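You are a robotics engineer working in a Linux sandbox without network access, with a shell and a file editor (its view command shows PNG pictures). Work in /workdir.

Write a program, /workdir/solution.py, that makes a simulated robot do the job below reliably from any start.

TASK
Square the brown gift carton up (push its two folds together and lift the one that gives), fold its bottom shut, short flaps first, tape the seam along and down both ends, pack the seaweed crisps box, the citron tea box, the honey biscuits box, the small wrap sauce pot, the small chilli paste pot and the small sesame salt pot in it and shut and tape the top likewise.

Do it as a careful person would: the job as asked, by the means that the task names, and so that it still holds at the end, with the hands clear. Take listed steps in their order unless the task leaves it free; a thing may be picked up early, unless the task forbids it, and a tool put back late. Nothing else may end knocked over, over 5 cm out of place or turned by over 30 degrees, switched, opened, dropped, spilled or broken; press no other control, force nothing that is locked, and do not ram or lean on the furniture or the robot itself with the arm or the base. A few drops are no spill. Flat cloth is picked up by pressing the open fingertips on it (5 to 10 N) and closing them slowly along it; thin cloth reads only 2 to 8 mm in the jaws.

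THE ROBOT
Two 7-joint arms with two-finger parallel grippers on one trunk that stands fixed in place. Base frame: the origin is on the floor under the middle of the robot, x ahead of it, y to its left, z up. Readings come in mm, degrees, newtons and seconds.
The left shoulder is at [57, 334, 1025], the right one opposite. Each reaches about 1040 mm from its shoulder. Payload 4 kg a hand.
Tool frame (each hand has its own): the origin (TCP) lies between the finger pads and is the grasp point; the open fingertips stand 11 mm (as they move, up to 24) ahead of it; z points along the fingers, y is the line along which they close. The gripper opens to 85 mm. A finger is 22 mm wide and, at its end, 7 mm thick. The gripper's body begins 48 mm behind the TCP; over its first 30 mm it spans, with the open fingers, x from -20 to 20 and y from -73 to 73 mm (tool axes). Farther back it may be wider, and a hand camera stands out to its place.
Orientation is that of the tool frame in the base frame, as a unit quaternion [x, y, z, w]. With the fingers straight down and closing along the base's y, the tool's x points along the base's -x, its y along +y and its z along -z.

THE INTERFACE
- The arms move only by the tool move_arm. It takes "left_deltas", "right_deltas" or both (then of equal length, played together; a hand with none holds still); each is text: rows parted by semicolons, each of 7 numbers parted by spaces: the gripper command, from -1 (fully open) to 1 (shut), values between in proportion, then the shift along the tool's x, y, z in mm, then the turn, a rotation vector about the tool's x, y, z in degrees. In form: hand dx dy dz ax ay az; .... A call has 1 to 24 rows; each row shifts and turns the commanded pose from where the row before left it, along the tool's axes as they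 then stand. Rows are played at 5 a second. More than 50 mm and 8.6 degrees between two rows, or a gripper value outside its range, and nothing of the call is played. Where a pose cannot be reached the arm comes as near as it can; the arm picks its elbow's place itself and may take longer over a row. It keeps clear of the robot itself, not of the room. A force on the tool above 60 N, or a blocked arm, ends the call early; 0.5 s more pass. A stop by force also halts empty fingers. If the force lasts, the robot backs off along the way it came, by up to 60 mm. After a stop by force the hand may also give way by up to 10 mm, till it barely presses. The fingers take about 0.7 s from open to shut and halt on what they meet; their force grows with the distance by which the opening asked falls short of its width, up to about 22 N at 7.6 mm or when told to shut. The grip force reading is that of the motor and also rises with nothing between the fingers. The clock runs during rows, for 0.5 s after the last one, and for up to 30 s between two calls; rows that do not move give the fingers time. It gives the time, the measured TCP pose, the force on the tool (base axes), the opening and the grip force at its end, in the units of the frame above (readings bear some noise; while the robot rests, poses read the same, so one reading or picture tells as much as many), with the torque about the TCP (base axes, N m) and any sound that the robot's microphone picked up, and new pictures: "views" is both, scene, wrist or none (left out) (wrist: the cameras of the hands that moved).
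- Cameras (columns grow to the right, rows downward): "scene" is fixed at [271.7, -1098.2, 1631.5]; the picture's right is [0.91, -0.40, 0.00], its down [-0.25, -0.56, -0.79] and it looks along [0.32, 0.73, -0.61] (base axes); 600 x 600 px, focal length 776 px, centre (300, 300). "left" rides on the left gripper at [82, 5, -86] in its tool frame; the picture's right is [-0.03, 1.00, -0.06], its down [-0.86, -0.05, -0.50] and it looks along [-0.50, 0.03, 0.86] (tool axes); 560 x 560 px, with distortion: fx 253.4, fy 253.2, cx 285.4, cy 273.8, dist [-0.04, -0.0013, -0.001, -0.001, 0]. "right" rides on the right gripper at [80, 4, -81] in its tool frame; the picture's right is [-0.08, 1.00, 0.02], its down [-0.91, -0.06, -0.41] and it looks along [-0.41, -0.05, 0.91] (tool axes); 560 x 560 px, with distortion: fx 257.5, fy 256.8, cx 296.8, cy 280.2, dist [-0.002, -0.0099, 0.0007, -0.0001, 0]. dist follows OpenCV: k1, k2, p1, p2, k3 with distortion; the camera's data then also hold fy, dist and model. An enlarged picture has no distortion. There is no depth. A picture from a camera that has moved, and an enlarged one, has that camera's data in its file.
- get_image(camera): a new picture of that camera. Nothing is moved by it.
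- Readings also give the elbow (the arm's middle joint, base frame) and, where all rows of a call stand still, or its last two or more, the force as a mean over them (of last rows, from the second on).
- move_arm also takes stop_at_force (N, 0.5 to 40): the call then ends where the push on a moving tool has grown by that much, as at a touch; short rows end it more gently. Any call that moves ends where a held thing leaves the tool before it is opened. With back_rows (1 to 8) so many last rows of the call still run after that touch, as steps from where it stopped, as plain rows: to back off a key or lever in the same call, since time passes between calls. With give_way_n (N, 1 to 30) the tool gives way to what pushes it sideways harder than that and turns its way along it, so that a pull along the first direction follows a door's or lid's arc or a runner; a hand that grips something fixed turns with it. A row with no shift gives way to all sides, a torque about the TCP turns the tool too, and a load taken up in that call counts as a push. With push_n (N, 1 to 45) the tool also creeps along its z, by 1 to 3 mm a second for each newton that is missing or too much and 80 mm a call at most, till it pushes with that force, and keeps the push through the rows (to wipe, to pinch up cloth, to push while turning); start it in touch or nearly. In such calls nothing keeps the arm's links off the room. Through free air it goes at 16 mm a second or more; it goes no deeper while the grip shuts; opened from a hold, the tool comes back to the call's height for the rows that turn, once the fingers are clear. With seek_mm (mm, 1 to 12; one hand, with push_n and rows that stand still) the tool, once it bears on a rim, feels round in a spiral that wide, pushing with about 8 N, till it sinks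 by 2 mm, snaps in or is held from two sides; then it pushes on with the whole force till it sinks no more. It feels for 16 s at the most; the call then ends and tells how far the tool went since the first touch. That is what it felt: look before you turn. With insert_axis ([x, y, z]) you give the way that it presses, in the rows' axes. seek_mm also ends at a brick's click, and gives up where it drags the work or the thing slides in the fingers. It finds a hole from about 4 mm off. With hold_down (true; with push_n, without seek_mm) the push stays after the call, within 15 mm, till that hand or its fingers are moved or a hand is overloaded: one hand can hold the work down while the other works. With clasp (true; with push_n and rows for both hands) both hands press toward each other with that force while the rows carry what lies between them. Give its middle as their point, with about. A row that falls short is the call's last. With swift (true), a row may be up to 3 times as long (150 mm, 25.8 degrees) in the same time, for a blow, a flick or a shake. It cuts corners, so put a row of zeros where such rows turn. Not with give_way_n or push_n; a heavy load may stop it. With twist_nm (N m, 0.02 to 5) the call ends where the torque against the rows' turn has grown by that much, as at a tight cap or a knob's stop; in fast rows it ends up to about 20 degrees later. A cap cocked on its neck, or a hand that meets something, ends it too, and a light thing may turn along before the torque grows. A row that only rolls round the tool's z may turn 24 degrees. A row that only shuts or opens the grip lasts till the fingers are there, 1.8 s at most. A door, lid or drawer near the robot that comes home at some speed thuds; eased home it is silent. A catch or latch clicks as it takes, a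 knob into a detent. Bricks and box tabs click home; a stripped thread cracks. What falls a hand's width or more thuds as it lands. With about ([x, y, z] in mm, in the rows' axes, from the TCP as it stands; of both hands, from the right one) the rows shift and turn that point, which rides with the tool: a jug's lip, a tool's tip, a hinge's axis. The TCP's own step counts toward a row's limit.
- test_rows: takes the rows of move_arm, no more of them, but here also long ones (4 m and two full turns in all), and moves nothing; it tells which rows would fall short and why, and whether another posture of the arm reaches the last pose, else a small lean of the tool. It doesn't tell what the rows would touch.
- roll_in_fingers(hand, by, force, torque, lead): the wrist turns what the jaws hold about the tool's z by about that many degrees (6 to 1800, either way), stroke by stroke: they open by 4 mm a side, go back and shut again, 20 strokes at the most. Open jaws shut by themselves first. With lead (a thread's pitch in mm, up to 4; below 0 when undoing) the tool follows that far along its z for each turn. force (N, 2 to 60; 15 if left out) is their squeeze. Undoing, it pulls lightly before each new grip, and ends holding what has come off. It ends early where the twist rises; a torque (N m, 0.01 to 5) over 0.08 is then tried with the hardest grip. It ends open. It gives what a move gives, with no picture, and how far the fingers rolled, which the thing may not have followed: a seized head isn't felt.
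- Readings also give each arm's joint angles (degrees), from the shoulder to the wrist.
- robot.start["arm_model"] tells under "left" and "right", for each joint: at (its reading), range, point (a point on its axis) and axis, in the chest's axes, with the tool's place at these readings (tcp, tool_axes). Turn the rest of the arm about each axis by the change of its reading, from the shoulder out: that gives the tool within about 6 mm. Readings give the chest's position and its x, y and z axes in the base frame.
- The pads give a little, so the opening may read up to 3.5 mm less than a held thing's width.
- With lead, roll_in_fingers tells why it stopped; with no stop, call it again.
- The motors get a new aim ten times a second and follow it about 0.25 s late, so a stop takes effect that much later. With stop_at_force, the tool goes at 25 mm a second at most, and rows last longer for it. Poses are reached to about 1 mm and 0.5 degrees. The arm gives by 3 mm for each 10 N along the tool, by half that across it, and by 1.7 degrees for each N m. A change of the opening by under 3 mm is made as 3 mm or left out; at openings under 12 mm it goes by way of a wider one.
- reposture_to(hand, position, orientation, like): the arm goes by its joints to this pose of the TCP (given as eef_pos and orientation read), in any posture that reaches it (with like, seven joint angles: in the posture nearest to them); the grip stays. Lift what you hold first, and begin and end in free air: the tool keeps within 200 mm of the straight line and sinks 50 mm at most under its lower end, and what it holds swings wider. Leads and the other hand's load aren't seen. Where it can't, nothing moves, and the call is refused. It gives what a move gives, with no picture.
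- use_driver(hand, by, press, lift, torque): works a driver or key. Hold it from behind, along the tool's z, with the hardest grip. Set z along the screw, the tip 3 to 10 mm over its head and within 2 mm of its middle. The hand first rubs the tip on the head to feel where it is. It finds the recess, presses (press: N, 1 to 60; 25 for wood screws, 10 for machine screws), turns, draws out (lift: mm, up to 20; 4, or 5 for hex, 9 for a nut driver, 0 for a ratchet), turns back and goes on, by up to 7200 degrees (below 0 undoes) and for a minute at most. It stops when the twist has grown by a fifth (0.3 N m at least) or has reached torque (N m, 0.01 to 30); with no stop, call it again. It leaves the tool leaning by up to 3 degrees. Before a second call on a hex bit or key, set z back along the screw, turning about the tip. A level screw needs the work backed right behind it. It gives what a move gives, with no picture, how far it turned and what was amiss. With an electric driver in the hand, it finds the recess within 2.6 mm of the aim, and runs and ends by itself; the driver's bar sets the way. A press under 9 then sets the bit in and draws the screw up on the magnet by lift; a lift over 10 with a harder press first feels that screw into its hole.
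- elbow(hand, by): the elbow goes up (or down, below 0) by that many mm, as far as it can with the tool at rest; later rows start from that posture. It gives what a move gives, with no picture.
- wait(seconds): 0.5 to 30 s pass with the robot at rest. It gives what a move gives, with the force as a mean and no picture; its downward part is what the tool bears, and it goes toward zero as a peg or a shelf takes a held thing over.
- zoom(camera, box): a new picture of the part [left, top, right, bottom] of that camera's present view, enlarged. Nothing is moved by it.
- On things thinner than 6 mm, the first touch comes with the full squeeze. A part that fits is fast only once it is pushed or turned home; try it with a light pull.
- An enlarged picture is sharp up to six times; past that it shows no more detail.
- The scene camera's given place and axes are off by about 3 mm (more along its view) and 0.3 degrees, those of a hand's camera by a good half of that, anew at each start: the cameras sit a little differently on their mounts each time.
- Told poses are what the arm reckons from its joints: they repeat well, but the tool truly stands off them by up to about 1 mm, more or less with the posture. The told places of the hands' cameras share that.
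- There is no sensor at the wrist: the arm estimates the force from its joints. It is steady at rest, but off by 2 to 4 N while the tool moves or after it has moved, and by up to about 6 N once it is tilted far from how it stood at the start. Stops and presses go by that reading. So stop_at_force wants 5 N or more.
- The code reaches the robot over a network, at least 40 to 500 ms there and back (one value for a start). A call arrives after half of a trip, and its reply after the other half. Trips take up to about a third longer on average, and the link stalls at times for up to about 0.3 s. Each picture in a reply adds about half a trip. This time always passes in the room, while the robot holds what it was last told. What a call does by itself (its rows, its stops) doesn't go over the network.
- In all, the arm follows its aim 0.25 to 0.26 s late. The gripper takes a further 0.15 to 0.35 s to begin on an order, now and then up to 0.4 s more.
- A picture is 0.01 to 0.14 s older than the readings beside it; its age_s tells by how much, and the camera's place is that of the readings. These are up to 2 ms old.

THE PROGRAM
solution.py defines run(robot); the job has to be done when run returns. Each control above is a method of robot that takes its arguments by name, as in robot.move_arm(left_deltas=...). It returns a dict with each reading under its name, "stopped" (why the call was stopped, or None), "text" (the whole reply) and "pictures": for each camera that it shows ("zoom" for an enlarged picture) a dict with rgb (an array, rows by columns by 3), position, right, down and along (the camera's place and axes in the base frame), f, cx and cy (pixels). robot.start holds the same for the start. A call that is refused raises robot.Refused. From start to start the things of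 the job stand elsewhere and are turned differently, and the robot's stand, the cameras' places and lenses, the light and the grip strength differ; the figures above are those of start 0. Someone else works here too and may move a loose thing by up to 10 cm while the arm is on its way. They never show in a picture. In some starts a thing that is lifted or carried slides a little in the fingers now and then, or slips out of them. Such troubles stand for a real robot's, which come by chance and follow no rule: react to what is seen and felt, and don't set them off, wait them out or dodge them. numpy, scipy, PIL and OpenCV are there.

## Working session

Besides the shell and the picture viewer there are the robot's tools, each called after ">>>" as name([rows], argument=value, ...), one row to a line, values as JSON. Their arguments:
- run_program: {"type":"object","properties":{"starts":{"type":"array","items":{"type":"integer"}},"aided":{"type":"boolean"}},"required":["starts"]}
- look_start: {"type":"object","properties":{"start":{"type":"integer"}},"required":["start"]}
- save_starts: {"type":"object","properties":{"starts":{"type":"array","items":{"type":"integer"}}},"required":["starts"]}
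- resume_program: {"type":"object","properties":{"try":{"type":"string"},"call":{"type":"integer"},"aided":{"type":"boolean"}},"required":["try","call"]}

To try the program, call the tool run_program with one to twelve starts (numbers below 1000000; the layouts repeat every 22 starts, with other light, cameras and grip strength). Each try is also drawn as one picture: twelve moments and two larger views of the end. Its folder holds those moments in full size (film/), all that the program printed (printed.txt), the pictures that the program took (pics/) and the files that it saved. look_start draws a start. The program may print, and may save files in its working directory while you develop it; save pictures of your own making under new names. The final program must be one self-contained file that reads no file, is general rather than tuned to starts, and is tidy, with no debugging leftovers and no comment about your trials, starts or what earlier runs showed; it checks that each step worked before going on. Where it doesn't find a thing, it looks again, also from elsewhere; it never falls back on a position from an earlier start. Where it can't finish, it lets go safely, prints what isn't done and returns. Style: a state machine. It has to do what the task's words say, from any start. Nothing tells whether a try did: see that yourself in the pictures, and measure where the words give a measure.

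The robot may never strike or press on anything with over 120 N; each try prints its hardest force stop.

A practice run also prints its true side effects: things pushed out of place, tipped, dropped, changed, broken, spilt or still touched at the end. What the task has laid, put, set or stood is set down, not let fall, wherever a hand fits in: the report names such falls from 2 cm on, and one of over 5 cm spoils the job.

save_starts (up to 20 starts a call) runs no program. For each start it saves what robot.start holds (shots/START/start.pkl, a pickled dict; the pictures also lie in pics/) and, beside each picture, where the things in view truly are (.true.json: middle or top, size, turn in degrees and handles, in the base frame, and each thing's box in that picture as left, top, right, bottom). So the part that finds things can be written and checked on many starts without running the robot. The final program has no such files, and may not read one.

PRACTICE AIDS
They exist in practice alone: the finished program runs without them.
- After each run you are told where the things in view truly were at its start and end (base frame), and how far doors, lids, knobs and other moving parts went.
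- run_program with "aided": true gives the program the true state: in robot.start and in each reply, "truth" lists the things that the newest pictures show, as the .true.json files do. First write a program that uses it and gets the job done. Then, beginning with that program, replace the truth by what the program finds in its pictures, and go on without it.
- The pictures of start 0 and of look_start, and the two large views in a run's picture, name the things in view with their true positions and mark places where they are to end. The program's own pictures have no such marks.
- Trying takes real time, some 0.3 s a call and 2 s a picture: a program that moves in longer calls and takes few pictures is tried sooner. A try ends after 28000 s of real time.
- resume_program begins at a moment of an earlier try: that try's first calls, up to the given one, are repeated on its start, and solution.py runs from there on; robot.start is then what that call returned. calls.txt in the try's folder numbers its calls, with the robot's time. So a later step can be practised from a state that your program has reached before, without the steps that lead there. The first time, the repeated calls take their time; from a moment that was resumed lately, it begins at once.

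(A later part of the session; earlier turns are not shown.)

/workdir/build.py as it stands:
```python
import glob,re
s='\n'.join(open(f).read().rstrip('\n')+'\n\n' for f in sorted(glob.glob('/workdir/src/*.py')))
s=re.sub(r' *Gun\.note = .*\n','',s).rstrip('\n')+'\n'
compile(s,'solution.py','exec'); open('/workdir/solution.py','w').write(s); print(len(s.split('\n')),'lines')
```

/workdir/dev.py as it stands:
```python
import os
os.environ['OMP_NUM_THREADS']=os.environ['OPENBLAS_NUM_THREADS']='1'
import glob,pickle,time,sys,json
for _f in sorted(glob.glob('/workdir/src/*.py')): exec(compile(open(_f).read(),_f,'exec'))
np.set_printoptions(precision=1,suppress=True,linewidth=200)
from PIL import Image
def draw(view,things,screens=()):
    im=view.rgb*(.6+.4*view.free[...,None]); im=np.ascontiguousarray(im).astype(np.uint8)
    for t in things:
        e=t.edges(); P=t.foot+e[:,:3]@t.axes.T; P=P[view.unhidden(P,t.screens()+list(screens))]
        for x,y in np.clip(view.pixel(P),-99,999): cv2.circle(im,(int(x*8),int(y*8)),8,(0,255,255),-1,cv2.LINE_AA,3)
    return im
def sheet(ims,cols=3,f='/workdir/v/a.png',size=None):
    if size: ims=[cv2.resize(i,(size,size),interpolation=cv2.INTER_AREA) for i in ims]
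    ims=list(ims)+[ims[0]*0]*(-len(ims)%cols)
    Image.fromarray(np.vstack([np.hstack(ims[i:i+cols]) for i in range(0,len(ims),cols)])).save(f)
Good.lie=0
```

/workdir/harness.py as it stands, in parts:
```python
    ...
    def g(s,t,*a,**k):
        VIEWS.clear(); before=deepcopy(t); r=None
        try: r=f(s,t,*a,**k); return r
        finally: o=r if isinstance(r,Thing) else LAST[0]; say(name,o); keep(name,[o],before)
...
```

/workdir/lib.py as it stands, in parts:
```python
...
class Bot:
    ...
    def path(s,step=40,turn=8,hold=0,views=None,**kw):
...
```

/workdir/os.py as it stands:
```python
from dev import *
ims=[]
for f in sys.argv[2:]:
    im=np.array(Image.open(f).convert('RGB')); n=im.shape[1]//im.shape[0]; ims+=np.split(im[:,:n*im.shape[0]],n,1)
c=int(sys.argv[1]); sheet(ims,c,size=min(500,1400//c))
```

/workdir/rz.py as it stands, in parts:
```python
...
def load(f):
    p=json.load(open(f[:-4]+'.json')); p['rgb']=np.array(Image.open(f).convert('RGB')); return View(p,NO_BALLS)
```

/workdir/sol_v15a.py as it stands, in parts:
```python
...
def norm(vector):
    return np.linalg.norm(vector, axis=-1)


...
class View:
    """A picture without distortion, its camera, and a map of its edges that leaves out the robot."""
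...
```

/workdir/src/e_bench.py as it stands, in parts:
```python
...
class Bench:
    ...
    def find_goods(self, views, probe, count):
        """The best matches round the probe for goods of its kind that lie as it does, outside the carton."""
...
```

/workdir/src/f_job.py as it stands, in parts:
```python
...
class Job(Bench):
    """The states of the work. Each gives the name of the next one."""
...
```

```bash
cd /workdir && cat > /tmp/e.py <<'E'
from dev import *
import harness
for f in sorted(glob.glob('runs/09[5-9]*/v_*count_goods*')):
    raws,things,_,truth=pickle.load(open(f,'rb'))
    print(f[5:8],f.split('_')[2],len(raws),*['%s%d%s'%(g.NAME[0],g.lie,g.foot[:2].round().astype(int)) for g in things if isinstance(g,Good) and (g.lie or g.foot[1]<190)])
for f in sorted(glob.glob('runs/09[5-9]*/*.pkl')):
    if not os.path.basename(f).startswith(('ck_','v_','g_')): print(f)
E
./py /tmp/e.py | head -40; ls runs/097*/ runs/098*/ | grep -v -E "^(ck|o)_" | tr '\n' ' ' | cut -c1-900; cat runs/099*/solution.py | tail -22
```

```text
095 329 12 p1[571 232]
095 375 12 p1[570 226]
095 422 12 p1[570 228]
095 468 12 p1[570 229]
096 312 6 p0[571  48]
096 351 6 p0[571  48]
096 542 30
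096 642 30
096 742 30
096 842 30
096 943 30
099 313 6 p0[548  37]
099 355 6 p0[547  36]
099 465 3 b0[685 181]
099 554 3
runs/095_start128/w_304.pkl
runs/095_start128/w_312.pkl
runs/095_start128/w_320.pkl
runs/095_start128/w_329.pkl
runs/095_start128/w_350.pkl
runs/095_start128/w_358.pkl
runs/095_start128/w_366.pkl
runs/095_start128/w_375.pkl
runs/095_start128/w_396.pkl
runs/095_start128/w_404.pkl
runs/095_start128/w_413.pkl
runs/095_start128/w_422.pkl
runs/095_start128/w_443.pkl
runs/095_start128/w_451.pkl
runs/095_start128/w_459.pkl
runs/095_start128/w_468.pkl
runs/096_start128/w_304.pkl
runs/096_start128/w_312.pkl
runs/096_start128/w_343.pkl
runs/096_start128/w_351.pkl
runs/096_start128/w_458.pkl
runs/096_start128/w_467.pkl
runs/096_start128/w_476.pkl
runs/096_start128/w_485.pkl
runs/096_start128/w_494.pkl
runs/097_start128/: calls.txt film film.png log.txt moves.txt pics printed.txt solution.py v_234_confirm.pkl v_254_packed.pkl v_277_confirm.pkl v_298_confirm.pkl v_307_confirm.pkl v_313_packed.pkl v_319_confirm.pkl v_341_confirm.pkl v_350_confirm.pkl v_356_packed.pkl v_361_confirm.pkl v_382_confirm.pkl v_391_confirm.pkl v_397_packed.pkl v_400_confirm.pkl v_428_packed.pkl v_450_confirm.pkl v_468_confirm.pkl v_474_packed.pkl v_479_confirm.pkl v_502_packed.pkl w_264.pkl w_272.pkl w_437.pkl w_445.pkl w_512.pkl w_520.pkl w_528.pkl w_537.pkl w_546.pkl w_555.pkl w_563.pkl w_571.pkl w_579.pkl w_590.pkl w_597.pkl  runs/098_start128/: calls.txt film film.png log.txt moves.txt pics printed.txt solution.py v_234_confirm.pkl v_254_packed.pkl v_277_confirm.pkl v_298_confirm.pkl v_307_confirm.pkl v_313_packed.pkl v_318_confirm.pkl v_338_confirm.pkl v_347_confirm.pkl v_353_packed.pkl v_358_confirm.pkl v
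import sys; sys.path.insert(0,'/workdir')
from harness import *
def run(robot):
    dropping_goods(robot,(2,6,9),shares=(.3,.3,.3))
    steps_of(robot,resume=('084_start128',231),troubles=6,until='fold_short_flaps')
```

```bash
cd /workdir && grep -n -B6 -A3 "w_%03d" harness.py | cut -c1-260; cat tw.py | cut -c1-260
```

```text
156-                raise Trouble('dropped')
157-        return tr(s,hand,way,pose)
158-    Rig.travel=travel
159-Good.lie=0
160-_fa=Bench.find_all_goods; _fg=Bench.find_goods
161-def fg(s,views,probe,count):
162:    if len(views)>1 and not probe.lie: pickle.dump(([v.raw for v in views],s.things(),probe,dict(TRUTH)),open('w_%03d.pkl'%N[0],'wb'))
163-    return _fg(s,views,probe,count)
164-def fa(s,*a):
165-    try: return _fa(s,*a)
from dev import *
ims=[]
for f in sorted(sum([glob.glob('runs/0%s*/v_*_check_tape.pkl'%a) for a in sys.argv[1:]],[])):
    raw,things,before,T=pickle.load(open(f,'rb')); c=[t for t in things if isinstance(t,Carton)][0]
    V=[View(*r) for r in raw[-2:]]; o=[]
    if 'carton left wall' in T and 'carton right wall' in T: c.foot=c.foot+(np.array(T['carton left wall']['centre'])+T['carton right wall']['centre'])/2-c.middle()
    for v,s in zip(V,(1,-1)):
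        yy,dd=np.meshgrid(np.arange(-40,40,.5),np.arange(-10,100,.5)); P=c.top(108.5*s)+yy[...,None]*c.axes[:,1]-dd[...,None]*UP
        im=np.ascontiguousarray(v.read(v.rgb,P)); im=np.clip(im*110/im.mean(),0,255).astype(np.uint8)
        for d in range(0,100,20): cv2.line(im,(0,20+2*d),(8,20+2*d),(0,255,255))
        cv2.putText(im,f[14:16]+' '+f[19:22]+' '+'RL'[s<0],(20,12),0,.45,(255,255,255)); ims.append(im)
sheet(ims,8)
```

```bash
cd /workdir && cat > wg.py <<'E'
# replay the three-view goods search on saved cases, with a height bias
from dev import *
from multiprocessing import Pool
def one(f):
    raws,things,probe,T=pickle.load(open(f,'rb')); V=[View(*r) for r in raws]
    j=Job.__new__(Job); j.table,j.sign,j.tray,j.gun,j.carton=things[:5]; z=j.table.foot[2]; out=[]
    for bias in (0,7,-7):
        j.table.foot[2]=z+bias; j.goods=[]
        found=[g for k in (Pot,Box) for lie in range(len(k.LIES)) for g in j.find_goods(V,k(probe.foot,0,lie),3)]
        for g in sorted(found,key=lambda g:-g.score):
            if all(norm(g.foot-o.foot)>38 for o in j.goods): j.goods.append(g)
        out.append({'%s%d(%d,%d)'%(g.NAME[0],g.lie,*(g.foot[:2]/10).round()):g.score for g in j.goods})
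    return f[5:8]+f[-8:-4]+' '+' '.join('%s%.2f'%kv for kv in out[0].items() if kv[0][1]!='0' or kv[1]<.5)+' n=%d'%len(out[0])+''.join(' | '+' '.join(['-'+k for k in out[0] if k not in o]+['+%s%.2f'%kv for kv in o.items() if kv[0] not in out[0]]) for o in out[1:])
print('\n'.join(Pool(2).map(one,sorted(sum([glob.glob('runs/%s*/w_*'%a) for a in sys.argv[1:]],[])),1)))
E
timeout 570 ./py wg.py 097 098
```

```text
097_264  n=5 |  | 
097_272 p1(57,8)0.55 n=2 |  | 
097_437  n=2 |  | 
097_445 b1(57,8)0.63 n=1 |  | 
097_512  n=1 |  | 
097_520 b2(57,8)0.60 n=1 |  | 
097_528  n=1 |  | 
097_537 b2(57,8)0.63 n=1 |  | 
097_546  n=0 |  | 
097_555  n=1 |  | 
097_563  n=1 |  | 
097_571 p1(85,51)0.43 n=1 | -p1(85,51) +p1(85,50)0.43 | -p1(85,51) +p1(85,50)0.43
097_579  n=0 |  | +b1(98,-18)0.49
097_590  n=0 |  | 
097_597  n=0 |  | 
098_264  n=5 |  | 
098_272 p1(57,8)0.56 n=2 |  | 
098_433  n=2 |  | 
098_441 b1(57,8)0.62 n=1 |  | 
098_544  n=1 |  | 
098_552 b2(57,8)0.62 n=1 |  | 
```

```bash
cd /workdir && python3 build.py && cp solution.py sol_v15b.py && rm -rf src_bak15 && cp -r src src_bak15
```

```text
2165 lines
```

>>> run_program(starts=[161,191,180,181,182,183,184,185,186,187,188,189])

```text
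start 161: the program ran to its end; ended at 2036 s after 819 calls; force stops 0; side effects: none; picture: runs/108_start161/film.png
truly, at the start (base frame, mm): brown gift carton middle [610.0, -385.0, 743.0], turned -76.0 degrees; seaweed crisps box middle [621.0, 26.0, 763.0], turned -165.0 degrees; brown gift carton inside top [571.0, -394.0, 824.0], turned -76.0 degrees; citron tea box middle [737.0, -97.0, 763.0], turned -163.0 degrees; honey biscuits box middle [678.0, -36.0, 763.0], turned 167.0 degrees; small wrap sauce pot middle [800.0, -20.0, 763.0], turned 4.0 degrees; small chilli paste pot middle [694.0, 86.0, 763.0], turned 31.0 degrees; small sesame salt pot middle [732.0, 24.0, 763.0], turned -8.0 degrees; brown gift carton left bottom flap middle [524.0, -380.0, 749.0], turned to 0.0 degrees (shut 90.0, open 0.0); brown gift carton front bottom flap middle [526.0, -405.0, 743.0], turned to 0.0 degrees (shut 90.0, open 0.0); brown gift carton left wall middle [604.0, -360.0, 749.0], turned to 2.0 degrees (shut 90.0, open 0.0); brown gift carton left top flap middle [684.0, -341.0, 749.0], turned to 0.0 degrees (shut 90.0, open 0.0); brown gift carton front top flap middle [694.0, -364.0, 743.0], turned to 0.0 degrees (shut 90.0, open 0.0); brown gift carton back bottom flap middle [563.0, -560.0, 752.0], turned to 0.0 degrees (shut 90.0, open 0.0); brown gift carton back wall middle [647.0, -540.0, 752.0], turned to 178.0 degrees (shut 90.0, open 0.0); brown gift carton back top flap middle [731.0, -520.0, 752.0], turned to 0.0 degrees (shut 90.0, open 0.0)
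truly, at the end (base frame, mm): brown gift carton middle [737.0, -268.0, 788.0], turned -93.0 degrees; seaweed crisps box middle [653.0, -327.0, 802.0], turned 178.0 degrees; brown gift carton inside top [655.0, -264.0, 749.0], turned -93.0 degrees; citron tea box middle [655.0, -268.0, 800.0], turned -2.0 degrees; honey biscuits box middle [657.0, -208.0, 802.0], turned 178.0 degrees; small wrap sauce pot middle [656.0, -266.0, 764.0], turned -119.0 degrees; small chilli paste pot middle [654.0, -327.0, 766.0], turned -89.0 degrees; small sesame salt pot middle [658.0, -205.0, 766.0], turned 15.0 degrees; brown gift carton right top flap middle [651.0, -333.0, 830.0], turned to 90.0 degrees (shut 90.0, open 0.0); brown gift carton right wall middle [650.0, -374.0, 788.0], turned to 88.0 degrees (shut 90.0, open 0.0); brown gift carton back top flap middle [614.0, -268.0, 834.0], turned to 90.3 degrees (shut 90.0, open 0.0); brown gift carton back wall middle [573.0, -266.0, 788.0], turned to 92.0 degrees (shut 90.0, open 0.0); brown gift carton front top flap middle [696.0, -266.0, 834.0], turned to 90.3 degrees (shut 90.0, open 0.0)
truly, parts that move: brown gift carton left bottom flap turns from 90 (shut) to 0 (open) degrees: 0 at the start, 0 to 92.2 on the way, 89.7 at the end; brown gift carton front bottom flap turns from 90 (shut) to 0 (open) degrees: 0 at the start, -0.6 to 90.3 on the way, 90 at the end; brown gift carton left wall turns from 90 (shut) to 0 (open) degrees: 2 at the start, 2 to 90.9 on the way, 88 at the end; brown gift carton left top flap turns from 90 (shut) to 0 (open) degrees: 0 at the start, 0 to 93.5 on the way, 90 at the end; brown gift carton front top flap turns from 90 (shut) to 0 (open) degrees: 0 at the start, -0.8 to 90.3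 on the way, 90.3 at the end; brown gift carton back bottom flap turns from 90 (shut) to 0 (open) degrees: 0 at the start, 0 to 90.3 on the way, 90 at the end; brown gift carton back wall turns from 90 (shut) to 0 (open) degrees: 178 at the start, 45 to 178 on the way, 92 at the end; brown gift carton back top flap turns from 90 (shut) to 0 (open) degrees: 0 at the start, 0 to 90.3 on the way, 90.3 at the end
Trouble in take_gun: a pose was out of reach
Trouble in tape: the tape gun has turned too far in the fingers
Trouble in tape: the tape gun has turned too far in the fingers
Trouble in tape: the tape gun has turned too far in the fingers
Trouble in tape: the tape gun has turned too far in the fingers
The carton is packed, shut and taped.

start 191: the program ran to its end; ended at 1278 s after 518 calls; force stops 0; side effects: none; picture: runs/108_start191/film.png
truly, at the start (base frame, mm): brown gift carton middle [662.0, -56.0, 737.0], turned -101.0 degrees; seaweed crisps box middle [763.0, 211.0, 757.0], turned -83.0 degrees; brown gift carton inside top [623.0, -48.0, 819.0], turned -101.0 degrees; citron tea box middle [608.0, 213.0, 757.0], turned 91.0 degrees; honey biscuits box middle [682.0, 228.0, 757.0], turned 9.0 degrees; small wrap sauce pot middle [592.0, 117.0, 757.0], turned -13.0 degrees; small chilli paste pot middle [779.0, 123.0, 757.0], turned 145.0 degrees; small sesame salt pot middle [676.0, 145.0, 757.0], turned 70.0 degrees; brown gift carton back bottom flap middle [546.0, -196.0, 746.0], turned to 0.0 degrees (shut 90.0, open 0.0); brown gift carton back wall middle [630.0, -213.0, 746.0], turned to 178.0 degrees (shut 90.0, open 0.0); brown gift carton front bottom flap middle [577.0, -39.0, 737.0], turned to 0.0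 degrees (shut 90.0, open 0.0); brown gift carton left bottom flap middle [586.0, -15.0, 744.0], turned to 0.0 degrees (shut 90.0, open 0.0); brown gift carton left wall middle [667.0, -31.0, 744.0], turned to 2.0 degrees (shut 90.0, open 0.0); brown gift carton back top flap middle [715.0, -230.0, 746.0], turned to 0.0 degrees (shut 90.0, open 0.0); brown gift carton front top flap middle [746.0, -73.0, 737.0], turned to 0.0 degrees (shut 90.0, open 0.0); brown gift carton left top flap middle [747.0, -48.0, 744.0], turned to 0.0 degrees (shut 90.0, open 0.0)
truly, at the end (base frame, mm): brown gift carton middle [738.0, -113.0, 783.0], turned -82.0 degrees; seaweed crisps box middle [657.0, -132.0, 794.0], turned -172.0 degrees; brown gift carton inside top [658.0, -125.0, 743.0], turned -82.0 degrees; citron tea box middle [647.0, -65.0, 796.0], turned -172.0 degrees; honey biscuits box middle [665.0, -190.0, 796.0], turned 7.0 degrees; small wrap sauce pot middle [657.0, -127.0, 758.0], turned 162.0 degrees; small chilli paste pot middle [648.0, -66.0, 760.0], turned -161.0 degrees; small sesame salt pot middle [665.0, -187.0, 760.0], turned -11.0 degrees
truly, parts that move: brown gift carton back bottom flap turns from 90 (shut) to 0 (open) degrees: 0 at the start, 0 to 90.3 on the way, 90 at the end; brown gift carton back wall turns from 90 (shut) to 0 (open) degrees: 178 at the start, 45 to 178 on the way, 92 at the end; brown gift carton front bottom flap turns from 90 (shut) to 0 (open) degrees: 0 at the start, -1.8 to 90.3 on the way, 90 at the end; brown gift carton left bottom flap turns from 90 (shut) to 0 (open) degrees: 0 at the start, 0 to 91.9 on the way, 89.7 at the end; brown gift carton left wall turns from 90 (shut) to 0 (open) degrees: 2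 at the start, 2 to 91.2 on the way, 88 at the end; brown gift carton back top flap turns from 90 (shut) to 0 (open) degrees: 0 at the start, -0.1 to 90.3 on the way, 90.3 at the end; brown gift carton front top flap turns from 90 (shut) to 0 (open) degrees: 0 at the start, -0.3 to 90.3 on the way, 90.3 at the end; brown gift carton left top flap turns from 90 (shut) to 0 (open) degrees: 0 at the start, 0 to 91.9 on the way, 90 at the end
The carton is packed, shut and taped.

start 180: the program ran to its end; ended at 1353 s after 579 calls; force stops 0; side effects: none; picture: runs/108_start180/film.png
truly, at the start (base frame, mm): brown gift carton middle [707.0, -177.0, 739.0], turned -115.0 degrees; seaweed crisps box middle [648.0, 124.0, 759.0], turned 72.0 degrees; brown gift carton inside top [671.0, -160.0, 821.0], turned -115.0 degrees; citron tea box middle [826.0, 124.0, 759.0], turned 170.0 degrees; honey biscuits box middle [735.0, 111.0, 759.0], turned 77.0 degrees; small wrap sauce pot middle [718.0, 37.0, 759.0], turned -138.0 degrees; small chilli paste pot middle [793.0, 10.0, 759.0], turned 89.0 degrees; small sesame salt pot middle [651.0, 42.0, 759.0], turned 96.0 degrees; brown gift carton back bottom flap middle [561.0, -285.0, 749.0], turned to 0.0 degrees (shut 90.0, open 0.0); brown gift carton right bottom flap middle [554.0, -310.0, 742.0], turned to -0.0 degrees (shut 90.0, open 0.0); brown gift carton front bottom flap middle [628.0, -140.0, 739.0], turned to 0.0 degrees (shut 90.0, open 0.0); brown gift carton left bottom flap middle [643.0, -119.0, 746.0], turned to 0.0 degrees (shut 90.0, open 0.0); brown gift carton back wall middle [639.0, -322.0, 749.0], turned to 178.0 degrees (shut 90.0, open 0.0); brown gift carton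 left wall middle [717.0, -154.0, 746.0], turned to 2.0 degrees (shut 90.0, open 0.0); brown gift carton back top flap middle [717.0, -358.0, 749.0], turned to 0.0 degrees (shut 90.0, open 0.0); brown gift carton front top flap middle [785.0, -214.0, 739.0], turned to 0.0 degrees (shut 90.0, open 0.0)
truly, at the end (base frame, mm): brown gift carton middle [749.0, -217.0, 785.0], turned -92.0 degrees; seaweed crisps box middle [669.0, -275.0, 798.0], turned -1.0 degrees; brown gift carton inside top [667.0, -214.0, 745.0], turned -92.0 degrees; citron tea box middle [670.0, -173.0, 798.0], turned 1.0 degrees; honey biscuits box middle [672.0, -219.0, 795.0], turned 1.0 degrees; small wrap sauce pot middle [666.0, -217.0, 759.0], turned 56.0 degrees; small chilli paste pot middle [669.0, -275.0, 762.0], turned -73.0 degrees; small sesame salt pot middle [670.0, -156.0, 762.0], turned 127.0 degrees; brown gift carton right top flap middle [664.0, -283.0, 826.0], turned to 90.0 degrees (shut 90.0, open 0.0); brown gift carton right wall middle [664.0, -324.0, 785.0], turned to 87.9 degrees (shut 90.0, open 0.0); brown gift carton back top flap middle [626.0, -219.0, 830.0], turned to 90.3 degrees (shut 90.0, open 0.0); red tape gun middle [717.0, -519.0, 766.0], turned 2.0 degrees
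truly, parts that move: brown gift carton back bottom flap turns from 90 (shut) to 0 (open) degrees: 0 at the start, 0 to 90.3 on the way, 90 at the end; brown gift carton right bottom flap turns from 90 (shut) to 0 (open) degrees: -0 at the start, -0 to 91.3 on the way, 89.7 at the end; brown gift carton front bottom flap turns from 90 (shut) to 0 (open) degrees: 0 at the start, -0.2 to 90.3 on the way, 90 at the end; brown gift carton left bottom flap turns from 90 (shut) to 0 (open) degrees: 0 at the start, 0 to 91.4 on the way, 89.7 at the end; brown gift carton back wall turns from 90 (shut) to 0 (open) degrees: 178 at the start, 45 to 178 on the way, 92.1 at the end; brown gift carton left wall turns from 90 (shut) to 0 (open) degrees: 2 at the start, 2 to 91.1 on the way, 87.9 at the end; brown gift carton back top flap turns from 90 (shut) to 0 (open) degrees: 0 at the start, 0 to 90.3 on the way, 90.3 at the end; brown gift carton front top flap turns from 90 (shut) to 0 (open) degrees: 0 at the start, 0 to 90.3 on the way, 90.3 at the end
Trouble in pack: the left hand met something on its way
The carton is packed, shut and taped.

start 181: the program ran to its end; ended at 1414 s after 529 calls; force stops 0; side effects: none; picture: runs/108_start181/film.png
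truly, at the start (base frame, mm): brown gift carton middle [667.0, -29.0, 733.0], turned -75.0 degrees; seaweed crisps box middle [733.0, 252.0, 753.0], turned -114.0 degrees; brown gift carton inside top [629.0, -39.0, 814.0], turned -75.0 degrees; citron tea box middle [689.0, 304.0, 753.0], turned -125.0 degrees; honey biscuits box middle [629.0, 355.0, 753.0], turned -125.0 degrees; small wrap sauce pot middle [563.0, 309.0, 753.0], turned 130.0 degrees; small chilli paste pot middle [667.0, 198.0, 753.0], turned 165.0 degrees; small sesame salt pot middle [613.0, 255.0, 753.0], turned 48.0 degrees; brown gift carton left bottom flap middle [581.0, -26.0, 739.0], turned to 0.0 degrees (shut 90.0, open 0.0); brown gift carton front bottom flap middle [584.0, -51.0, 733.0], turned to 0.0 degrees (shut 90.0, open 0.0); brown gift carton left wall middle [661.0, -5.0, 739.0], turned to 2.0 degrees (shut 90.0, open 0.0); brown gift carton back bottom flap middle [625.0, -206.0, 742.0], turned to 0.0 degrees (shut 90.0, open 0.0); goods tray middle [657.0, 274.0, 737.0], turned -137.0 degrees; brown gift carton back wall middle [708.0, -184.0, 742.0], turned to 178.0 degrees (shut 90.0, open 0.0); brown gift carton left top flap middle [741.0, 16.0, 739.0], turned to 0.0 degrees (shut 90.0, open 0.0); brown gift carton front top flap middle [751.0, -7.0, 733.0], turned to 0.0 degrees (shut 90.0, open 0.0)
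truly, at the end (base frame, mm): brown gift carton middle [751.0, -149.0, 778.0], turned -87.0 degrees; seaweed crisps box middle [670.0, -155.0, 788.0], turned 4.0 degrees; citron tea box middle [667.0, -97.0, 792.0], turned -178.0 degrees; honey biscuits box middle [673.0, -216.0, 792.0], turned -178.0 degrees; small wrap sauce pot middle [672.0, -217.0, 756.0], turned -14.0 degrees; small chilli paste pot middle [670.0, -156.0, 752.0], turned 44.0 degrees; small sesame salt pot middle [667.0, -95.0, 756.0], turned 94.0 degrees
truly, parts that move: brown gift carton left bottom flap turns from 90 (shut) to 0 (open) degrees: 0 at the start, 0 to 91.4 on the way, 89.7 at the end; brown gift carton front bottom flap turns from 90 (shut) to 0 (open) degrees: 0 at the start, -0.3 to 90.3 on the way, 90 at the end; brown gift carton left wall turns from 90 (shut) to 0 (open) degrees: 2 at the start, 2 to 91 on the way, 88 at the end; brown gift carton back bottom flap turns from 90 (shut) to 0 (open) degrees: 0 at the start, 0 to 90.3 on the way, 90 at the end; brown gift carton back wall turns from 90 (shut) to 0 (open) degrees: 178 at the start, 45 to 178 on the way, 92 at the end; brown gift carton left top flap turns from 90 (shut) to 0 (open) degrees: 0 at the start, 0 to 92.5 on the way, 90 at the end; brown gift carton front top flap turns from 90 (shut) to 0 (open) degrees: 0 at the start, -0.6 to 90.3 on the way, 90.3 at the end; brown gift carton right bottom flap turns from 90 (shut) to 0 (open) degrees: -0 at the start, -0 to 91.8 on the way, 89.7 at the end
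The carton is packed, shut and taped.

start 182: the program ran to its end; ended at 1349 s after 520 calls; force stops 0; side effects: none; picture: runs/108_start182/film.png
truly, at the start (base frame, mm): brown gift carton middle [652.0, -208.0, 746.0], turned -114.0 degrees; seaweed crisps box middle [686.0, 15.0, 767.0], turned 169.0 degrees; brown gift carton inside top [616.0, -192.0, 828.0], turned -114.0 degrees; citron tea box middle [705.0, 95.0, 767.0], turned 72.0 degrees; honey biscuits box middle [715.0, 174.0, 767.0], turned 158.0 degrees; small wrap sauce pot middle [633.0, 105.0, 767.0], turned -6.0 degrees; small chilli paste pot middle [620.0, 214.0, 767.0], turned -63.0 degrees; small sesame salt pot middle [609.0, 29.0, 767.0], turned 37.0 degrees; goods tray middle [665.0, 112.0, 751.0], turned 171.0 degrees; brown gift carton back bottom flap middle [509.0, -319.0, 756.0], turned to 0.0 degrees (shut 90.0, open 0.0); brown gift carton right bottom flap middle [502.0, -344.0, 749.0], turned to -0.0 degrees (shut 90.0, open 0.0); brown gift carton front bottom flap middle [573.0, -173.0, 746.0], turned to 0.0 degrees (shut 90.0, open 0.0); brown gift carton left bottom flap middle [587.0, -152.0, 753.0], turned to 0.0 degrees (shut 90.0, open 0.0); brown gift carton back wall middle [587.0, -354.0, 756.0], turned to 178.0 degrees (shut 90.0, open 0.0); brown gift carton left wall middle [662.0, -185.0, 753.0], turned to 2.0 degrees (shut 90.0, open 0.0); brown gift carton back top flap middle [666.0, -389.0, 756.0], turned to 0.0 degrees (shut 90.0, open 0.0)
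truly, at the end (base frame, mm): brown gift carton middle [734.0, -245.0, 792.0], turned -92.0 degrees; seaweed crisps box middle [652.0, -246.0, 802.0], turned -2.0 degrees; brown gift carton inside top [652.0, -242.0, 752.0], turned -92.0 degrees; citron tea box middle [653.0, -186.0, 806.0], turned 177.0 degrees; honey biscuits box middle [650.0, -304.0, 806.0], turned -3.0 degrees; small wrap sauce pot middle [652.0, -185.0, 770.0], turned 99.0 degrees; small chilli paste pot middle [650.0, -301.0, 770.0], turned 128.0 degrees; small sesame salt pot middle [652.0, -245.0, 766.0], turned -39.0 degrees; red tape gun middle [597.0, -565.0, 774.0], turned 8.0 degrees; brown gift carton right top flap middle [648.0, -311.0, 834.0], turned to 90.0 degrees (shut 90.0, open 0.0); brown gift carton right wall middle [647.0, -351.0, 792.0], turned to 88.0 degrees (shut 90.0, open 0.0); brown gift carton back top flap middle [611.0, -246.0, 838.0], turned to 90.3 degrees (shut 90.0, open 0.0); brown gift carton back wall middle [570.0, -244.0, 792.0], turned to 92.0 degrees (shut 90.0, open 0.0); brown gift carton right bottom flap middle [648.0, -311.0, 750.0], turned to 89.7 degrees (shut 90.0, open 0.0)
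truly, parts that move: brown gift carton back bottom flap turns from 90 (shut) to 0 (open) degrees: 0 at the start, 0 to 90.3 on the way, 90 at the end; brown gift carton right bottom flap turns from 90 (shut) to 0 (open) degrees: -0 at the start, -0 to 91.9 on the way, 89.7 at the end; brown gift carton front bottom flap turns from 90 (shut) to 0 (open) degrees: 0 at the start, -1.2 to 90.3 on the way, 90 at the end; brown gift carton left bottom flap turns from 90 (shut) to 0 (open) degrees: 0 at the start, 0 to 92 on the way, 89.7 at the end; brown gift carton back wall turns from 90 (shut) to 0 (open) degrees: 178 at the start, 45 to 178 on the way, 92 at the end; brown gift carton left wall turns from 90 (shut) to 0 (open) degrees: 2 at the start, 2 to 90.5 on the way, 88 at the end; brown gift carton back top flap turns from 90 (shut) to 0 (open) degrees: 0 at the start, 0 to 90.3 on the way, 90.3 at the end; brown gift carton front top flap turns from 90 (shut) to 0 (open) degrees: 0 at the start, -0.6 to 90.3 on the way, 90.3 at the end
Trouble in pack: the right hand met something on its way
The carton is packed, shut and taped.

start 183: the program ran to its end; ended at 1288 s after 557 calls; force stops 0; side effects: none; picture: runs/108_start183/film.png
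truly, at the start (base frame, mm): brown gift carton middle [610.0, -385.0, 743.0], turned -76.0 degrees; seaweed crisps box middle [621.0, 26.0, 763.0], turned -165.0 degrees; brown gift carton inside top [571.0, -394.0, 824.0], turned -76.0 degrees; citron tea box middle [737.0, -97.0, 763.0], turned -163.0 degrees; honey biscuits box middle [678.0, -36.0, 763.0], turned 167.0 degrees; small wrap sauce pot middle [800.0, -20.0, 763.0], turned 4.0 degrees; small chilli paste pot middle [694.0, 86.0, 763.0], turned 31.0 degrees; small sesame salt pot middle [732.0, 24.0, 763.0], turned -8.0 degrees; brown gift carton left bottom flap middle [524.0, -380.0, 749.0], turned to 0.0 degrees (shut 90.0, open 0.0); brown gift carton left wall middle [604.0, -360.0, 749.0], turned to 2.0 degrees (shut 90.0, open 0.0); brown gift carton front bottom flap middle [526.0, -405.0, 743.0], turned to 0.0 degrees (shut 90.0, open 0.0); brown gift carton left top flap middle [684.0, -341.0, 749.0], turned to 0.0 degrees (shut 90.0, open 0.0); brown gift carton front top flap middle [694.0, -364.0, 743.0], turned to 0.0 degrees (shut 90.0, open 0.0); brown gift carton back bottom flap middle [563.0, -560.0, 752.0], turned to 0.0 degrees (shut 90.0, open 0.0); brown gift carton back wall middle [647.0, -540.0, 752.0], turned to 178.0 degrees (shut 90.0, open 0.0)
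truly, at the end (base frame, mm): brown gift carton middle [728.0, -340.0, 788.0], turned -92.0 degrees; seaweed crisps box middle [645.0, -399.0, 802.0], turned -3.0 degrees; small wrap sauce pot middle [648.0, -339.0, 762.0], turned -105.0 degrees; small chilli paste pot middle [645.0, -401.0, 766.0], turned -90.0 degrees; small sesame salt pot middle [649.0, -280.0, 766.0], turned 6.0 degrees; brown gift carton right top flap middle [642.0, -405.0, 830.0], turned to 90.0 degrees (shut 90.0, open 0.0); brown gift carton back top flap middle [605.0, -340.0, 834.0], turned to 90.1 degrees (shut 90.0, open 0.0); brown gift carton right wall middle [642.0, -446.0, 788.0], turned to 88.0 degrees (shut 90.0, open 0.0); brown gift carton back wall middle [564.0, -339.0, 788.0], turned to 92.0 degrees (shut 90.0, open 0.0); brown gift carton front top flap middle [687.0, -338.0, 834.0], turned to 90.3 degrees (shut 90.0, open 0.0); brown gift carton left top flap middle [650.0, -273.0, 830.0], turned to 90.0 degrees (shut 90.0, open 0.0)
truly, parts that move: brown gift carton left bottom flap turns from 90 (shut) to 0 (open) degrees: 0 at the start, 0 to 92.1 on the way, 89.7 at the end; brown gift carton left wall turns from 90 (shut) to 0 (open) degrees: 2 at the start, 2 to 91.5 on the way, 88 at the end; brown gift carton front bottom flap turns from 90 (shut) to 0 (open) degrees: 0 at the start, -0.3 to 90.1 on the way, 90 at the end; brown gift carton left top flap turns from 90 (shut) to 0 (open) degrees: 0 at the start, 0 to 92.5 on the way, 90 at the end; brown gift carton front top flap turns from 90 (shut) to 0 (open) degrees: 0 at the start, -0.5 to 90.3 on the way, 90.3 at the end; brown gift carton back bottom flap turns from 90 (shut) to 0 (open) degrees: 0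 at the start, 0 to 90.3 on the way, 90 at the end; brown gift carton back wall turns from 90 (shut) to 0 (open) degrees: 178 at the start, 45 to 178 on the way, 92 at the end; brown gift carton back top flap turns from 90 (shut) to 0 (open) degrees: 0 at the start, 0 to 90.2 on the way, 90.1 at the end
The carton is packed, shut and taped.

start 184: the program ran to its end; ended at 1281 s after 537 calls; force stops 0; side effects: none; picture: runs/108_start184/film.png
truly, at the start (base frame, mm): brown gift carton middle [687.0, -163.0, 737.0], turned -72.0 degrees; seaweed crisps box middle [600.0, 79.0, 757.0], turned -58.0 degrees; brown gift carton inside top [649.0, -175.0, 819.0], turned -72.0 degrees; citron tea box middle [760.0, 137.0, 757.0], turned 104.0 degrees; honey biscuits box middle [676.0, 100.0, 757.0], turned -23.0 degrees; small wrap sauce pot middle [716.0, 214.0, 757.0], turned -25.0 degrees; small chilli paste pot middle [566.0, 147.0, 757.0], turned 158.0 degrees; small sesame salt pot middle [649.0, 175.0, 757.0], turned 66.0 degrees; brown gift carton left bottom flap middle [601.0, -164.0, 744.0], turned to 0.0 degrees (shut 90.0, open 0.0); brown gift carton front bottom flap middle [605.0, -189.0, 737.0], turned to 0.0 degrees (shut 90.0, open 0.0); brown gift carton left wall middle [679.0, -139.0, 744.0], turned to 2.0 degrees (shut 90.0, open 0.0); brown gift carton back bottom flap middle [654.0, -341.0, 747.0], turned to 0.0 degrees (shut 90.0, open 0.0); goods tray middle [672.0, 141.0, 741.0], turned 113.0 degrees; brown gift carton right bottom flap middle [666.0, -364.0, 740.0], turned to -0.0 degrees (shut 90.0, open 0.0); brown gift carton left top flap middle [757.0, -113.0, 744.0], turned to 0.0 degrees (shut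 90.0, open 0.0); brown gift carton back wall middle [736.0, -315.0, 747.0], turned to 178.0 degrees (shut 90.0, open 0.0)
truly, at the end (base frame, mm): brown gift carton middle [741.0, -209.0, 783.0], turned -91.0 degrees; seaweed crisps box middle [660.0, -211.0, 793.0], turned 180.0 degrees; brown gift carton inside top [660.0, -208.0, 743.0], turned -91.0 degrees; citron tea box middle [659.0, -270.0, 797.0], turned -1.0 degrees; honey biscuits box middle [660.0, -150.0, 797.0], turned -1.0 degrees; small wrap sauce pot middle [660.0, -272.0, 761.0], turned -28.0 degrees; small chilli paste pot middle [661.0, -211.0, 757.0], turned -74.0 degrees; small sesame salt pot middle [661.0, -150.0, 761.0], turned 98.0 degrees; brown gift carton right top flap middle [657.0, -277.0, 825.0], turned to 90.0 degrees (shut 90.0, open 0.0); brown gift carton right wall middle [658.0, -318.0, 783.0], turned to 87.9 degrees (shut 90.0, open 0.0); brown gift carton back top flap middle [618.0, -213.0, 828.0], turned to 90.3 degrees (shut 90.0, open 0.0)
truly, parts that move: brown gift carton left bottom flap turns from 90 (shut) to 0 (open) degrees: 0 at the start, 0 to 92 on the way, 89.7 at the end; brown gift carton front bottom flap turns from 90 (shut) to 0 (open) degrees: 0 at the start, 0 to 90.3 on the way, 90 at the end; brown gift carton left wall turns from 90 (shut) to 0 (open) degrees: 2 at the start, 2 to 90.7 on the way, 87.9 at the end; brown gift carton back bottom flap turns from 90 (shut) to 0 (open) degrees: 0 at the start, 0 to 90.3 on the way, 90 at the end; brown gift carton right bottom flap turns from 90 (shut) to 0 (open) degrees: -0 at the start, -0 to 91.8 on the way, 89.7 at the end; brown gift carton left top flap turns from 90 (shut) to 0 (open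) degrees: 0 at the start, 0 to 92.1 on the way, 90 at the end; brown gift carton back wall turns from 90 (shut) to 0 (open) degrees: 178 at the start, 45 to 178 on the way, 92.1 at the end; brown gift carton right wall turns from 90 (shut) to 0 (open) degrees: 2 at the start, 2 to 135 on the way, 87.9 at the end
The carton is packed, shut and taped.

start 185: the program ran to its end; ended at 1083 s after 394 calls; force stops 0; side effects: none; picture: runs/108_start185/film.png
truly, at the start (base frame, mm): brown gift carton middle [675.0, -173.0, 741.0], turned -97.0 degrees; seaweed crisps box middle [777.0, 211.0, 761.0], turned -18.0 degrees; brown gift carton inside top [636.0, -169.0, 822.0], turned -97.0 degrees; citron tea box middle [727.0, 53.0, 761.0], turned -28.0 degrees; honey biscuits box middle [749.0, 130.0, 761.0], turned -37.0 degrees; small wrap sauce pot middle [668.0, 153.0, 761.0], turned -44.0 degrees; small chilli paste pot middle [619.0, 62.0, 761.0], turned 106.0 degrees; small sesame salt pot middle [692.0, 221.0, 761.0], turned 54.0 degrees; brown gift carton front bottom flap middle [590.0, -163.0, 741.0], turned to 0.0 degrees (shut 90.0, open 0.0); brown gift carton left bottom flap middle [596.0, -139.0, 747.0], turned to 0.0 degrees (shut 90.0, open 0.0); brown gift carton back bottom flap middle [570.0, -322.0, 750.0], turned to 0.0 degrees (shut 90.0, open 0.0); brown gift carton right bottom flap middle [571.0, -347.0, 744.0], turned to -0.0 degrees (shut 90.0, open 0.0); brown gift carton left wall middle [678.0, -148.0, 747.0], turned to 2.0 degrees (shut 90.0, open 0.0); brown gift carton back wall middle [656.0, -332.0, 750.0], turned to 178.0 degrees (shut 90.0, open 0.0); brown gift carton right wall middle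 [653.0, -357.0, 744.0], turned to 2.0 degrees (shut 90.0, open 0.0); brown gift carton left top flap middle [760.0, -158.0, 747.0], turned to 0.0 degrees (shut 90.0, open 0.0)
truly, at the end (base frame, mm): brown gift carton middle [746.0, -206.0, 786.0], turned -91.0 degrees; seaweed crisps box middle [777.0, 211.0, 761.0], turned -18.0 degrees; brown gift carton inside top [664.0, -204.0, 747.0], turned -91.0 degrees; citron tea box middle [726.0, 54.0, 761.0], turned -28.0 degrees; honey biscuits box middle [749.0, 130.0, 761.0], turned -37.0 degrees; small wrap sauce pot middle [667.0, -148.0, 764.0], turned 27.0 degrees; small chilli paste pot middle [666.0, -208.0, 762.0], turned -87.0 degrees; small sesame salt pot middle [704.0, -48.0, 757.0], turned 62.0 degrees; goods tray middle [705.0, 133.0, 745.0], turned 162.0 degrees; brown gift carton back top flap middle [583.0, -209.0, 873.0], turned to 1.1 degrees (shut 90.0, open 0.0); brown gift carton right top flap middle [662.0, -315.0, 869.0], turned to -0.0 degrees (shut 90.0, open 0.0); brown gift carton front top flap middle [746.0, -206.0, 873.0], turned to 0.0 degrees (shut 90.0, open 0.0); brown gift carton left top flap middle [666.0, -101.0, 869.0], turned to 0.0 degrees (shut 90.0, open 0.0); brown gift carton left wall middle [666.0, -101.0, 786.0], turned to 87.6 degrees (shut 90.0, open 0.0); brown gift carton back wall middle [582.0, -209.0, 786.0], turned to 92.4 degrees (shut 90.0, open 0.0); brown gift carton right wall middle [662.0, -315.0, 786.0], turned to 87.6 degrees (shut 90.0, open 0.0)
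truly, parts that move: brown gift carton front bottom flap turns from 90 (shut) to 0 (open) degrees: 0 at the start, -0.5 to 90.3 on the way, 90.2 at the end; brown gift carton left bottom flap turns from 90 (shut) to 0 (open) degrees: 0 at the start, 0 to 92.2 on the way, 89.9 at the end; brown gift carton back bottom flap turns from 90 (shut) to 0 (open) degrees: 0 at the start, 0 to 90.3 on the way, 90.2 at the end; brown gift carton right bottom flap turns from 90 (shut) to 0 (open) degrees: -0 at the start, -0 to 92 on the way, 89.9 at the end; brown gift carton left wall turns from 90 (shut) to 0 (open) degrees: 2 at the start, 2 to 91.4 on the way, 87.6 at the end; brown gift carton back wall turns from 90 (shut) to 0 (open) degrees: 178 at the start, 45 to 178 on the way, 92.4 at the end; brown gift carton right wall turns from 90 (shut) to 0 (open) degrees: 2 at the start, 2 to 135 on the way, 87.6 at the end; brown gift carton left top flap turns from 90 (shut) to 0 (open) degrees: 0 at the start, 0 to 0 on the way, 0 at the end
Trouble in pack: the pot is not properly between the fingers
Trouble in pack: the pot is not where it was
Trouble in pack: the pot is not where it was
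Trouble in pack: the pot is not where it was
Trouble in pack: the pot is not where it was
Not done: packing 4 of the six goods; shutting and taping its top.

start 186: the program ran to its end; ended at 1214 s after 538 calls; force stops 0; side effects: none; picture: runs/108_start186/film.png
truly, at the start (base frame, mm): brown gift carton middle [675.0, -108.0, 734.0], turned -112.0 degrees; seaweed crisps box middle [807.0, 122.0, 754.0], turned 82.0 degrees; brown gift carton inside top [639.0, -94.0, 815.0], turned -112.0 degrees; citron tea box middle [652.0, 158.0, 754.0], turned 76.0 degrees; honey biscuits box middle [730.0, 124.0, 754.0], turned 165.0 degrees; small wrap sauce pot middle [632.0, 75.0, 754.0], turned -100.0 degrees; small chilli paste pot middle [791.0, 31.0, 754.0], turned 107.0 degrees; small sesame salt pot middle [704.0, 48.0, 754.0], turned -167.0 degrees; brown gift carton back bottom flap middle [536.0, -225.0, 743.0], turned to 0.0 degrees (shut 90.0, open 0.0); brown gift carton right bottom flap middle [530.0, -249.0, 737.0], turned to -0.0 degrees (shut 90.0, open 0.0); brown gift carton back wall middle [616.0, -257.0, 743.0], turned to 178.0 degrees (shut 90.0, open 0.0); brown gift carton front bottom flap middle [595.0, -76.0, 734.0], turned to 0.0 degrees (shut 90.0, open 0.0); brown gift carton left bottom flap middle [608.0, -54.0, 740.0], turned to 0.0 degrees (shut 90.0, open 0.0); brown gift carton back top flap middle [696.0, -289.0, 743.0], turned to 0.0 degrees (shut 90.0, open 0.0); brown gift carton left wall middle [685.0, -85.0, 740.0], turned to 2.0 degrees (shut 90.0, open 0.0); brown gift carton front top flap middle [755.0, -140.0, 734.0], turned to 0.0 degrees (shut 90.0, open 0.0)
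truly, at the end (base frame, mm): brown gift carton middle [724.0, -204.0, 779.0], turned -91.0 degrees; seaweed crisps box middle [643.0, -209.0, 789.0], turned 179.0 degrees; brown gift carton inside top [643.0, -202.0, 740.0], turned -91.0 degrees; citron tea box middle [642.0, -265.0, 793.0], turned -2.0 degrees; honey biscuits box middle [644.0, -147.0, 793.0], turned 178.0 degrees; small wrap sauce pot middle [641.0, -269.0, 757.0], turned 117.0 degrees; small chilli paste pot middle [644.0, -205.0, 753.0], turned 122.0 degrees; small sesame salt pot middle [645.0, -144.0, 757.0], turned -137.0 degrees; red tape gun middle [655.0, -484.0, 761.0], turned 2.0 degrees; brown gift carton right top flap middle [640.0, -271.0, 821.0], turned to 90.0 degrees (shut 90.0, open 0.0); brown gift carton right wall middle [640.0, -312.0, 779.0], turned to 88.0 degrees (shut 90.0, open 0.0); brown gift carton back top flap middle [601.0, -206.0, 825.0], turned to 90.3 degrees (shut 90.0, open 0.0)
truly, parts that move: brown gift carton back bottom flap turns from 90 (shut) to 0 (open) degrees: 0 at the start, 0 to 90.3 on the way, 90 at the end; brown gift carton right bottom flap turns from 90 (shut) to 0 (open) degrees: -0 at the start, -0 to 92.2 on the way, 89.7 at the end; brown gift carton back wall turns from 90 (shut) to 0 (open) degrees: 178 at the start, 45 to 178 on the way, 92 at the end; brown gift carton front bottom flap turns from 90 (shut) to 0 (open) degrees: 0 at the start, -0.2 to 90.3 on the way, 90 at the end; brown gift carton left bottom flap turns from 90 (shut) to 0 (open) degrees: 0 at the start, 0 to 92.1 on the way, 89.7 at the end; brown gift carton back top flap turns from 90 (shut) to 0 (open) degrees: 0 at the start, 0 to 90.3 on the way, 90.3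 at the end; brown gift carton left wall turns from 90 (shut) to 0 (open) degrees: 2 at the start, 2 to 90.9 on the way, 88 at the end; brown gift carton front top flap turns from 90 (shut) to 0 (open) degrees: 0 at the start, 0 to 90.3 on the way, 90.3 at the end
The carton is packed, shut and taped.

start 187: the program ran to its end; ended at 1108 s after 486 calls; force stops 0; side effects: none; picture: runs/108_start187/film.png
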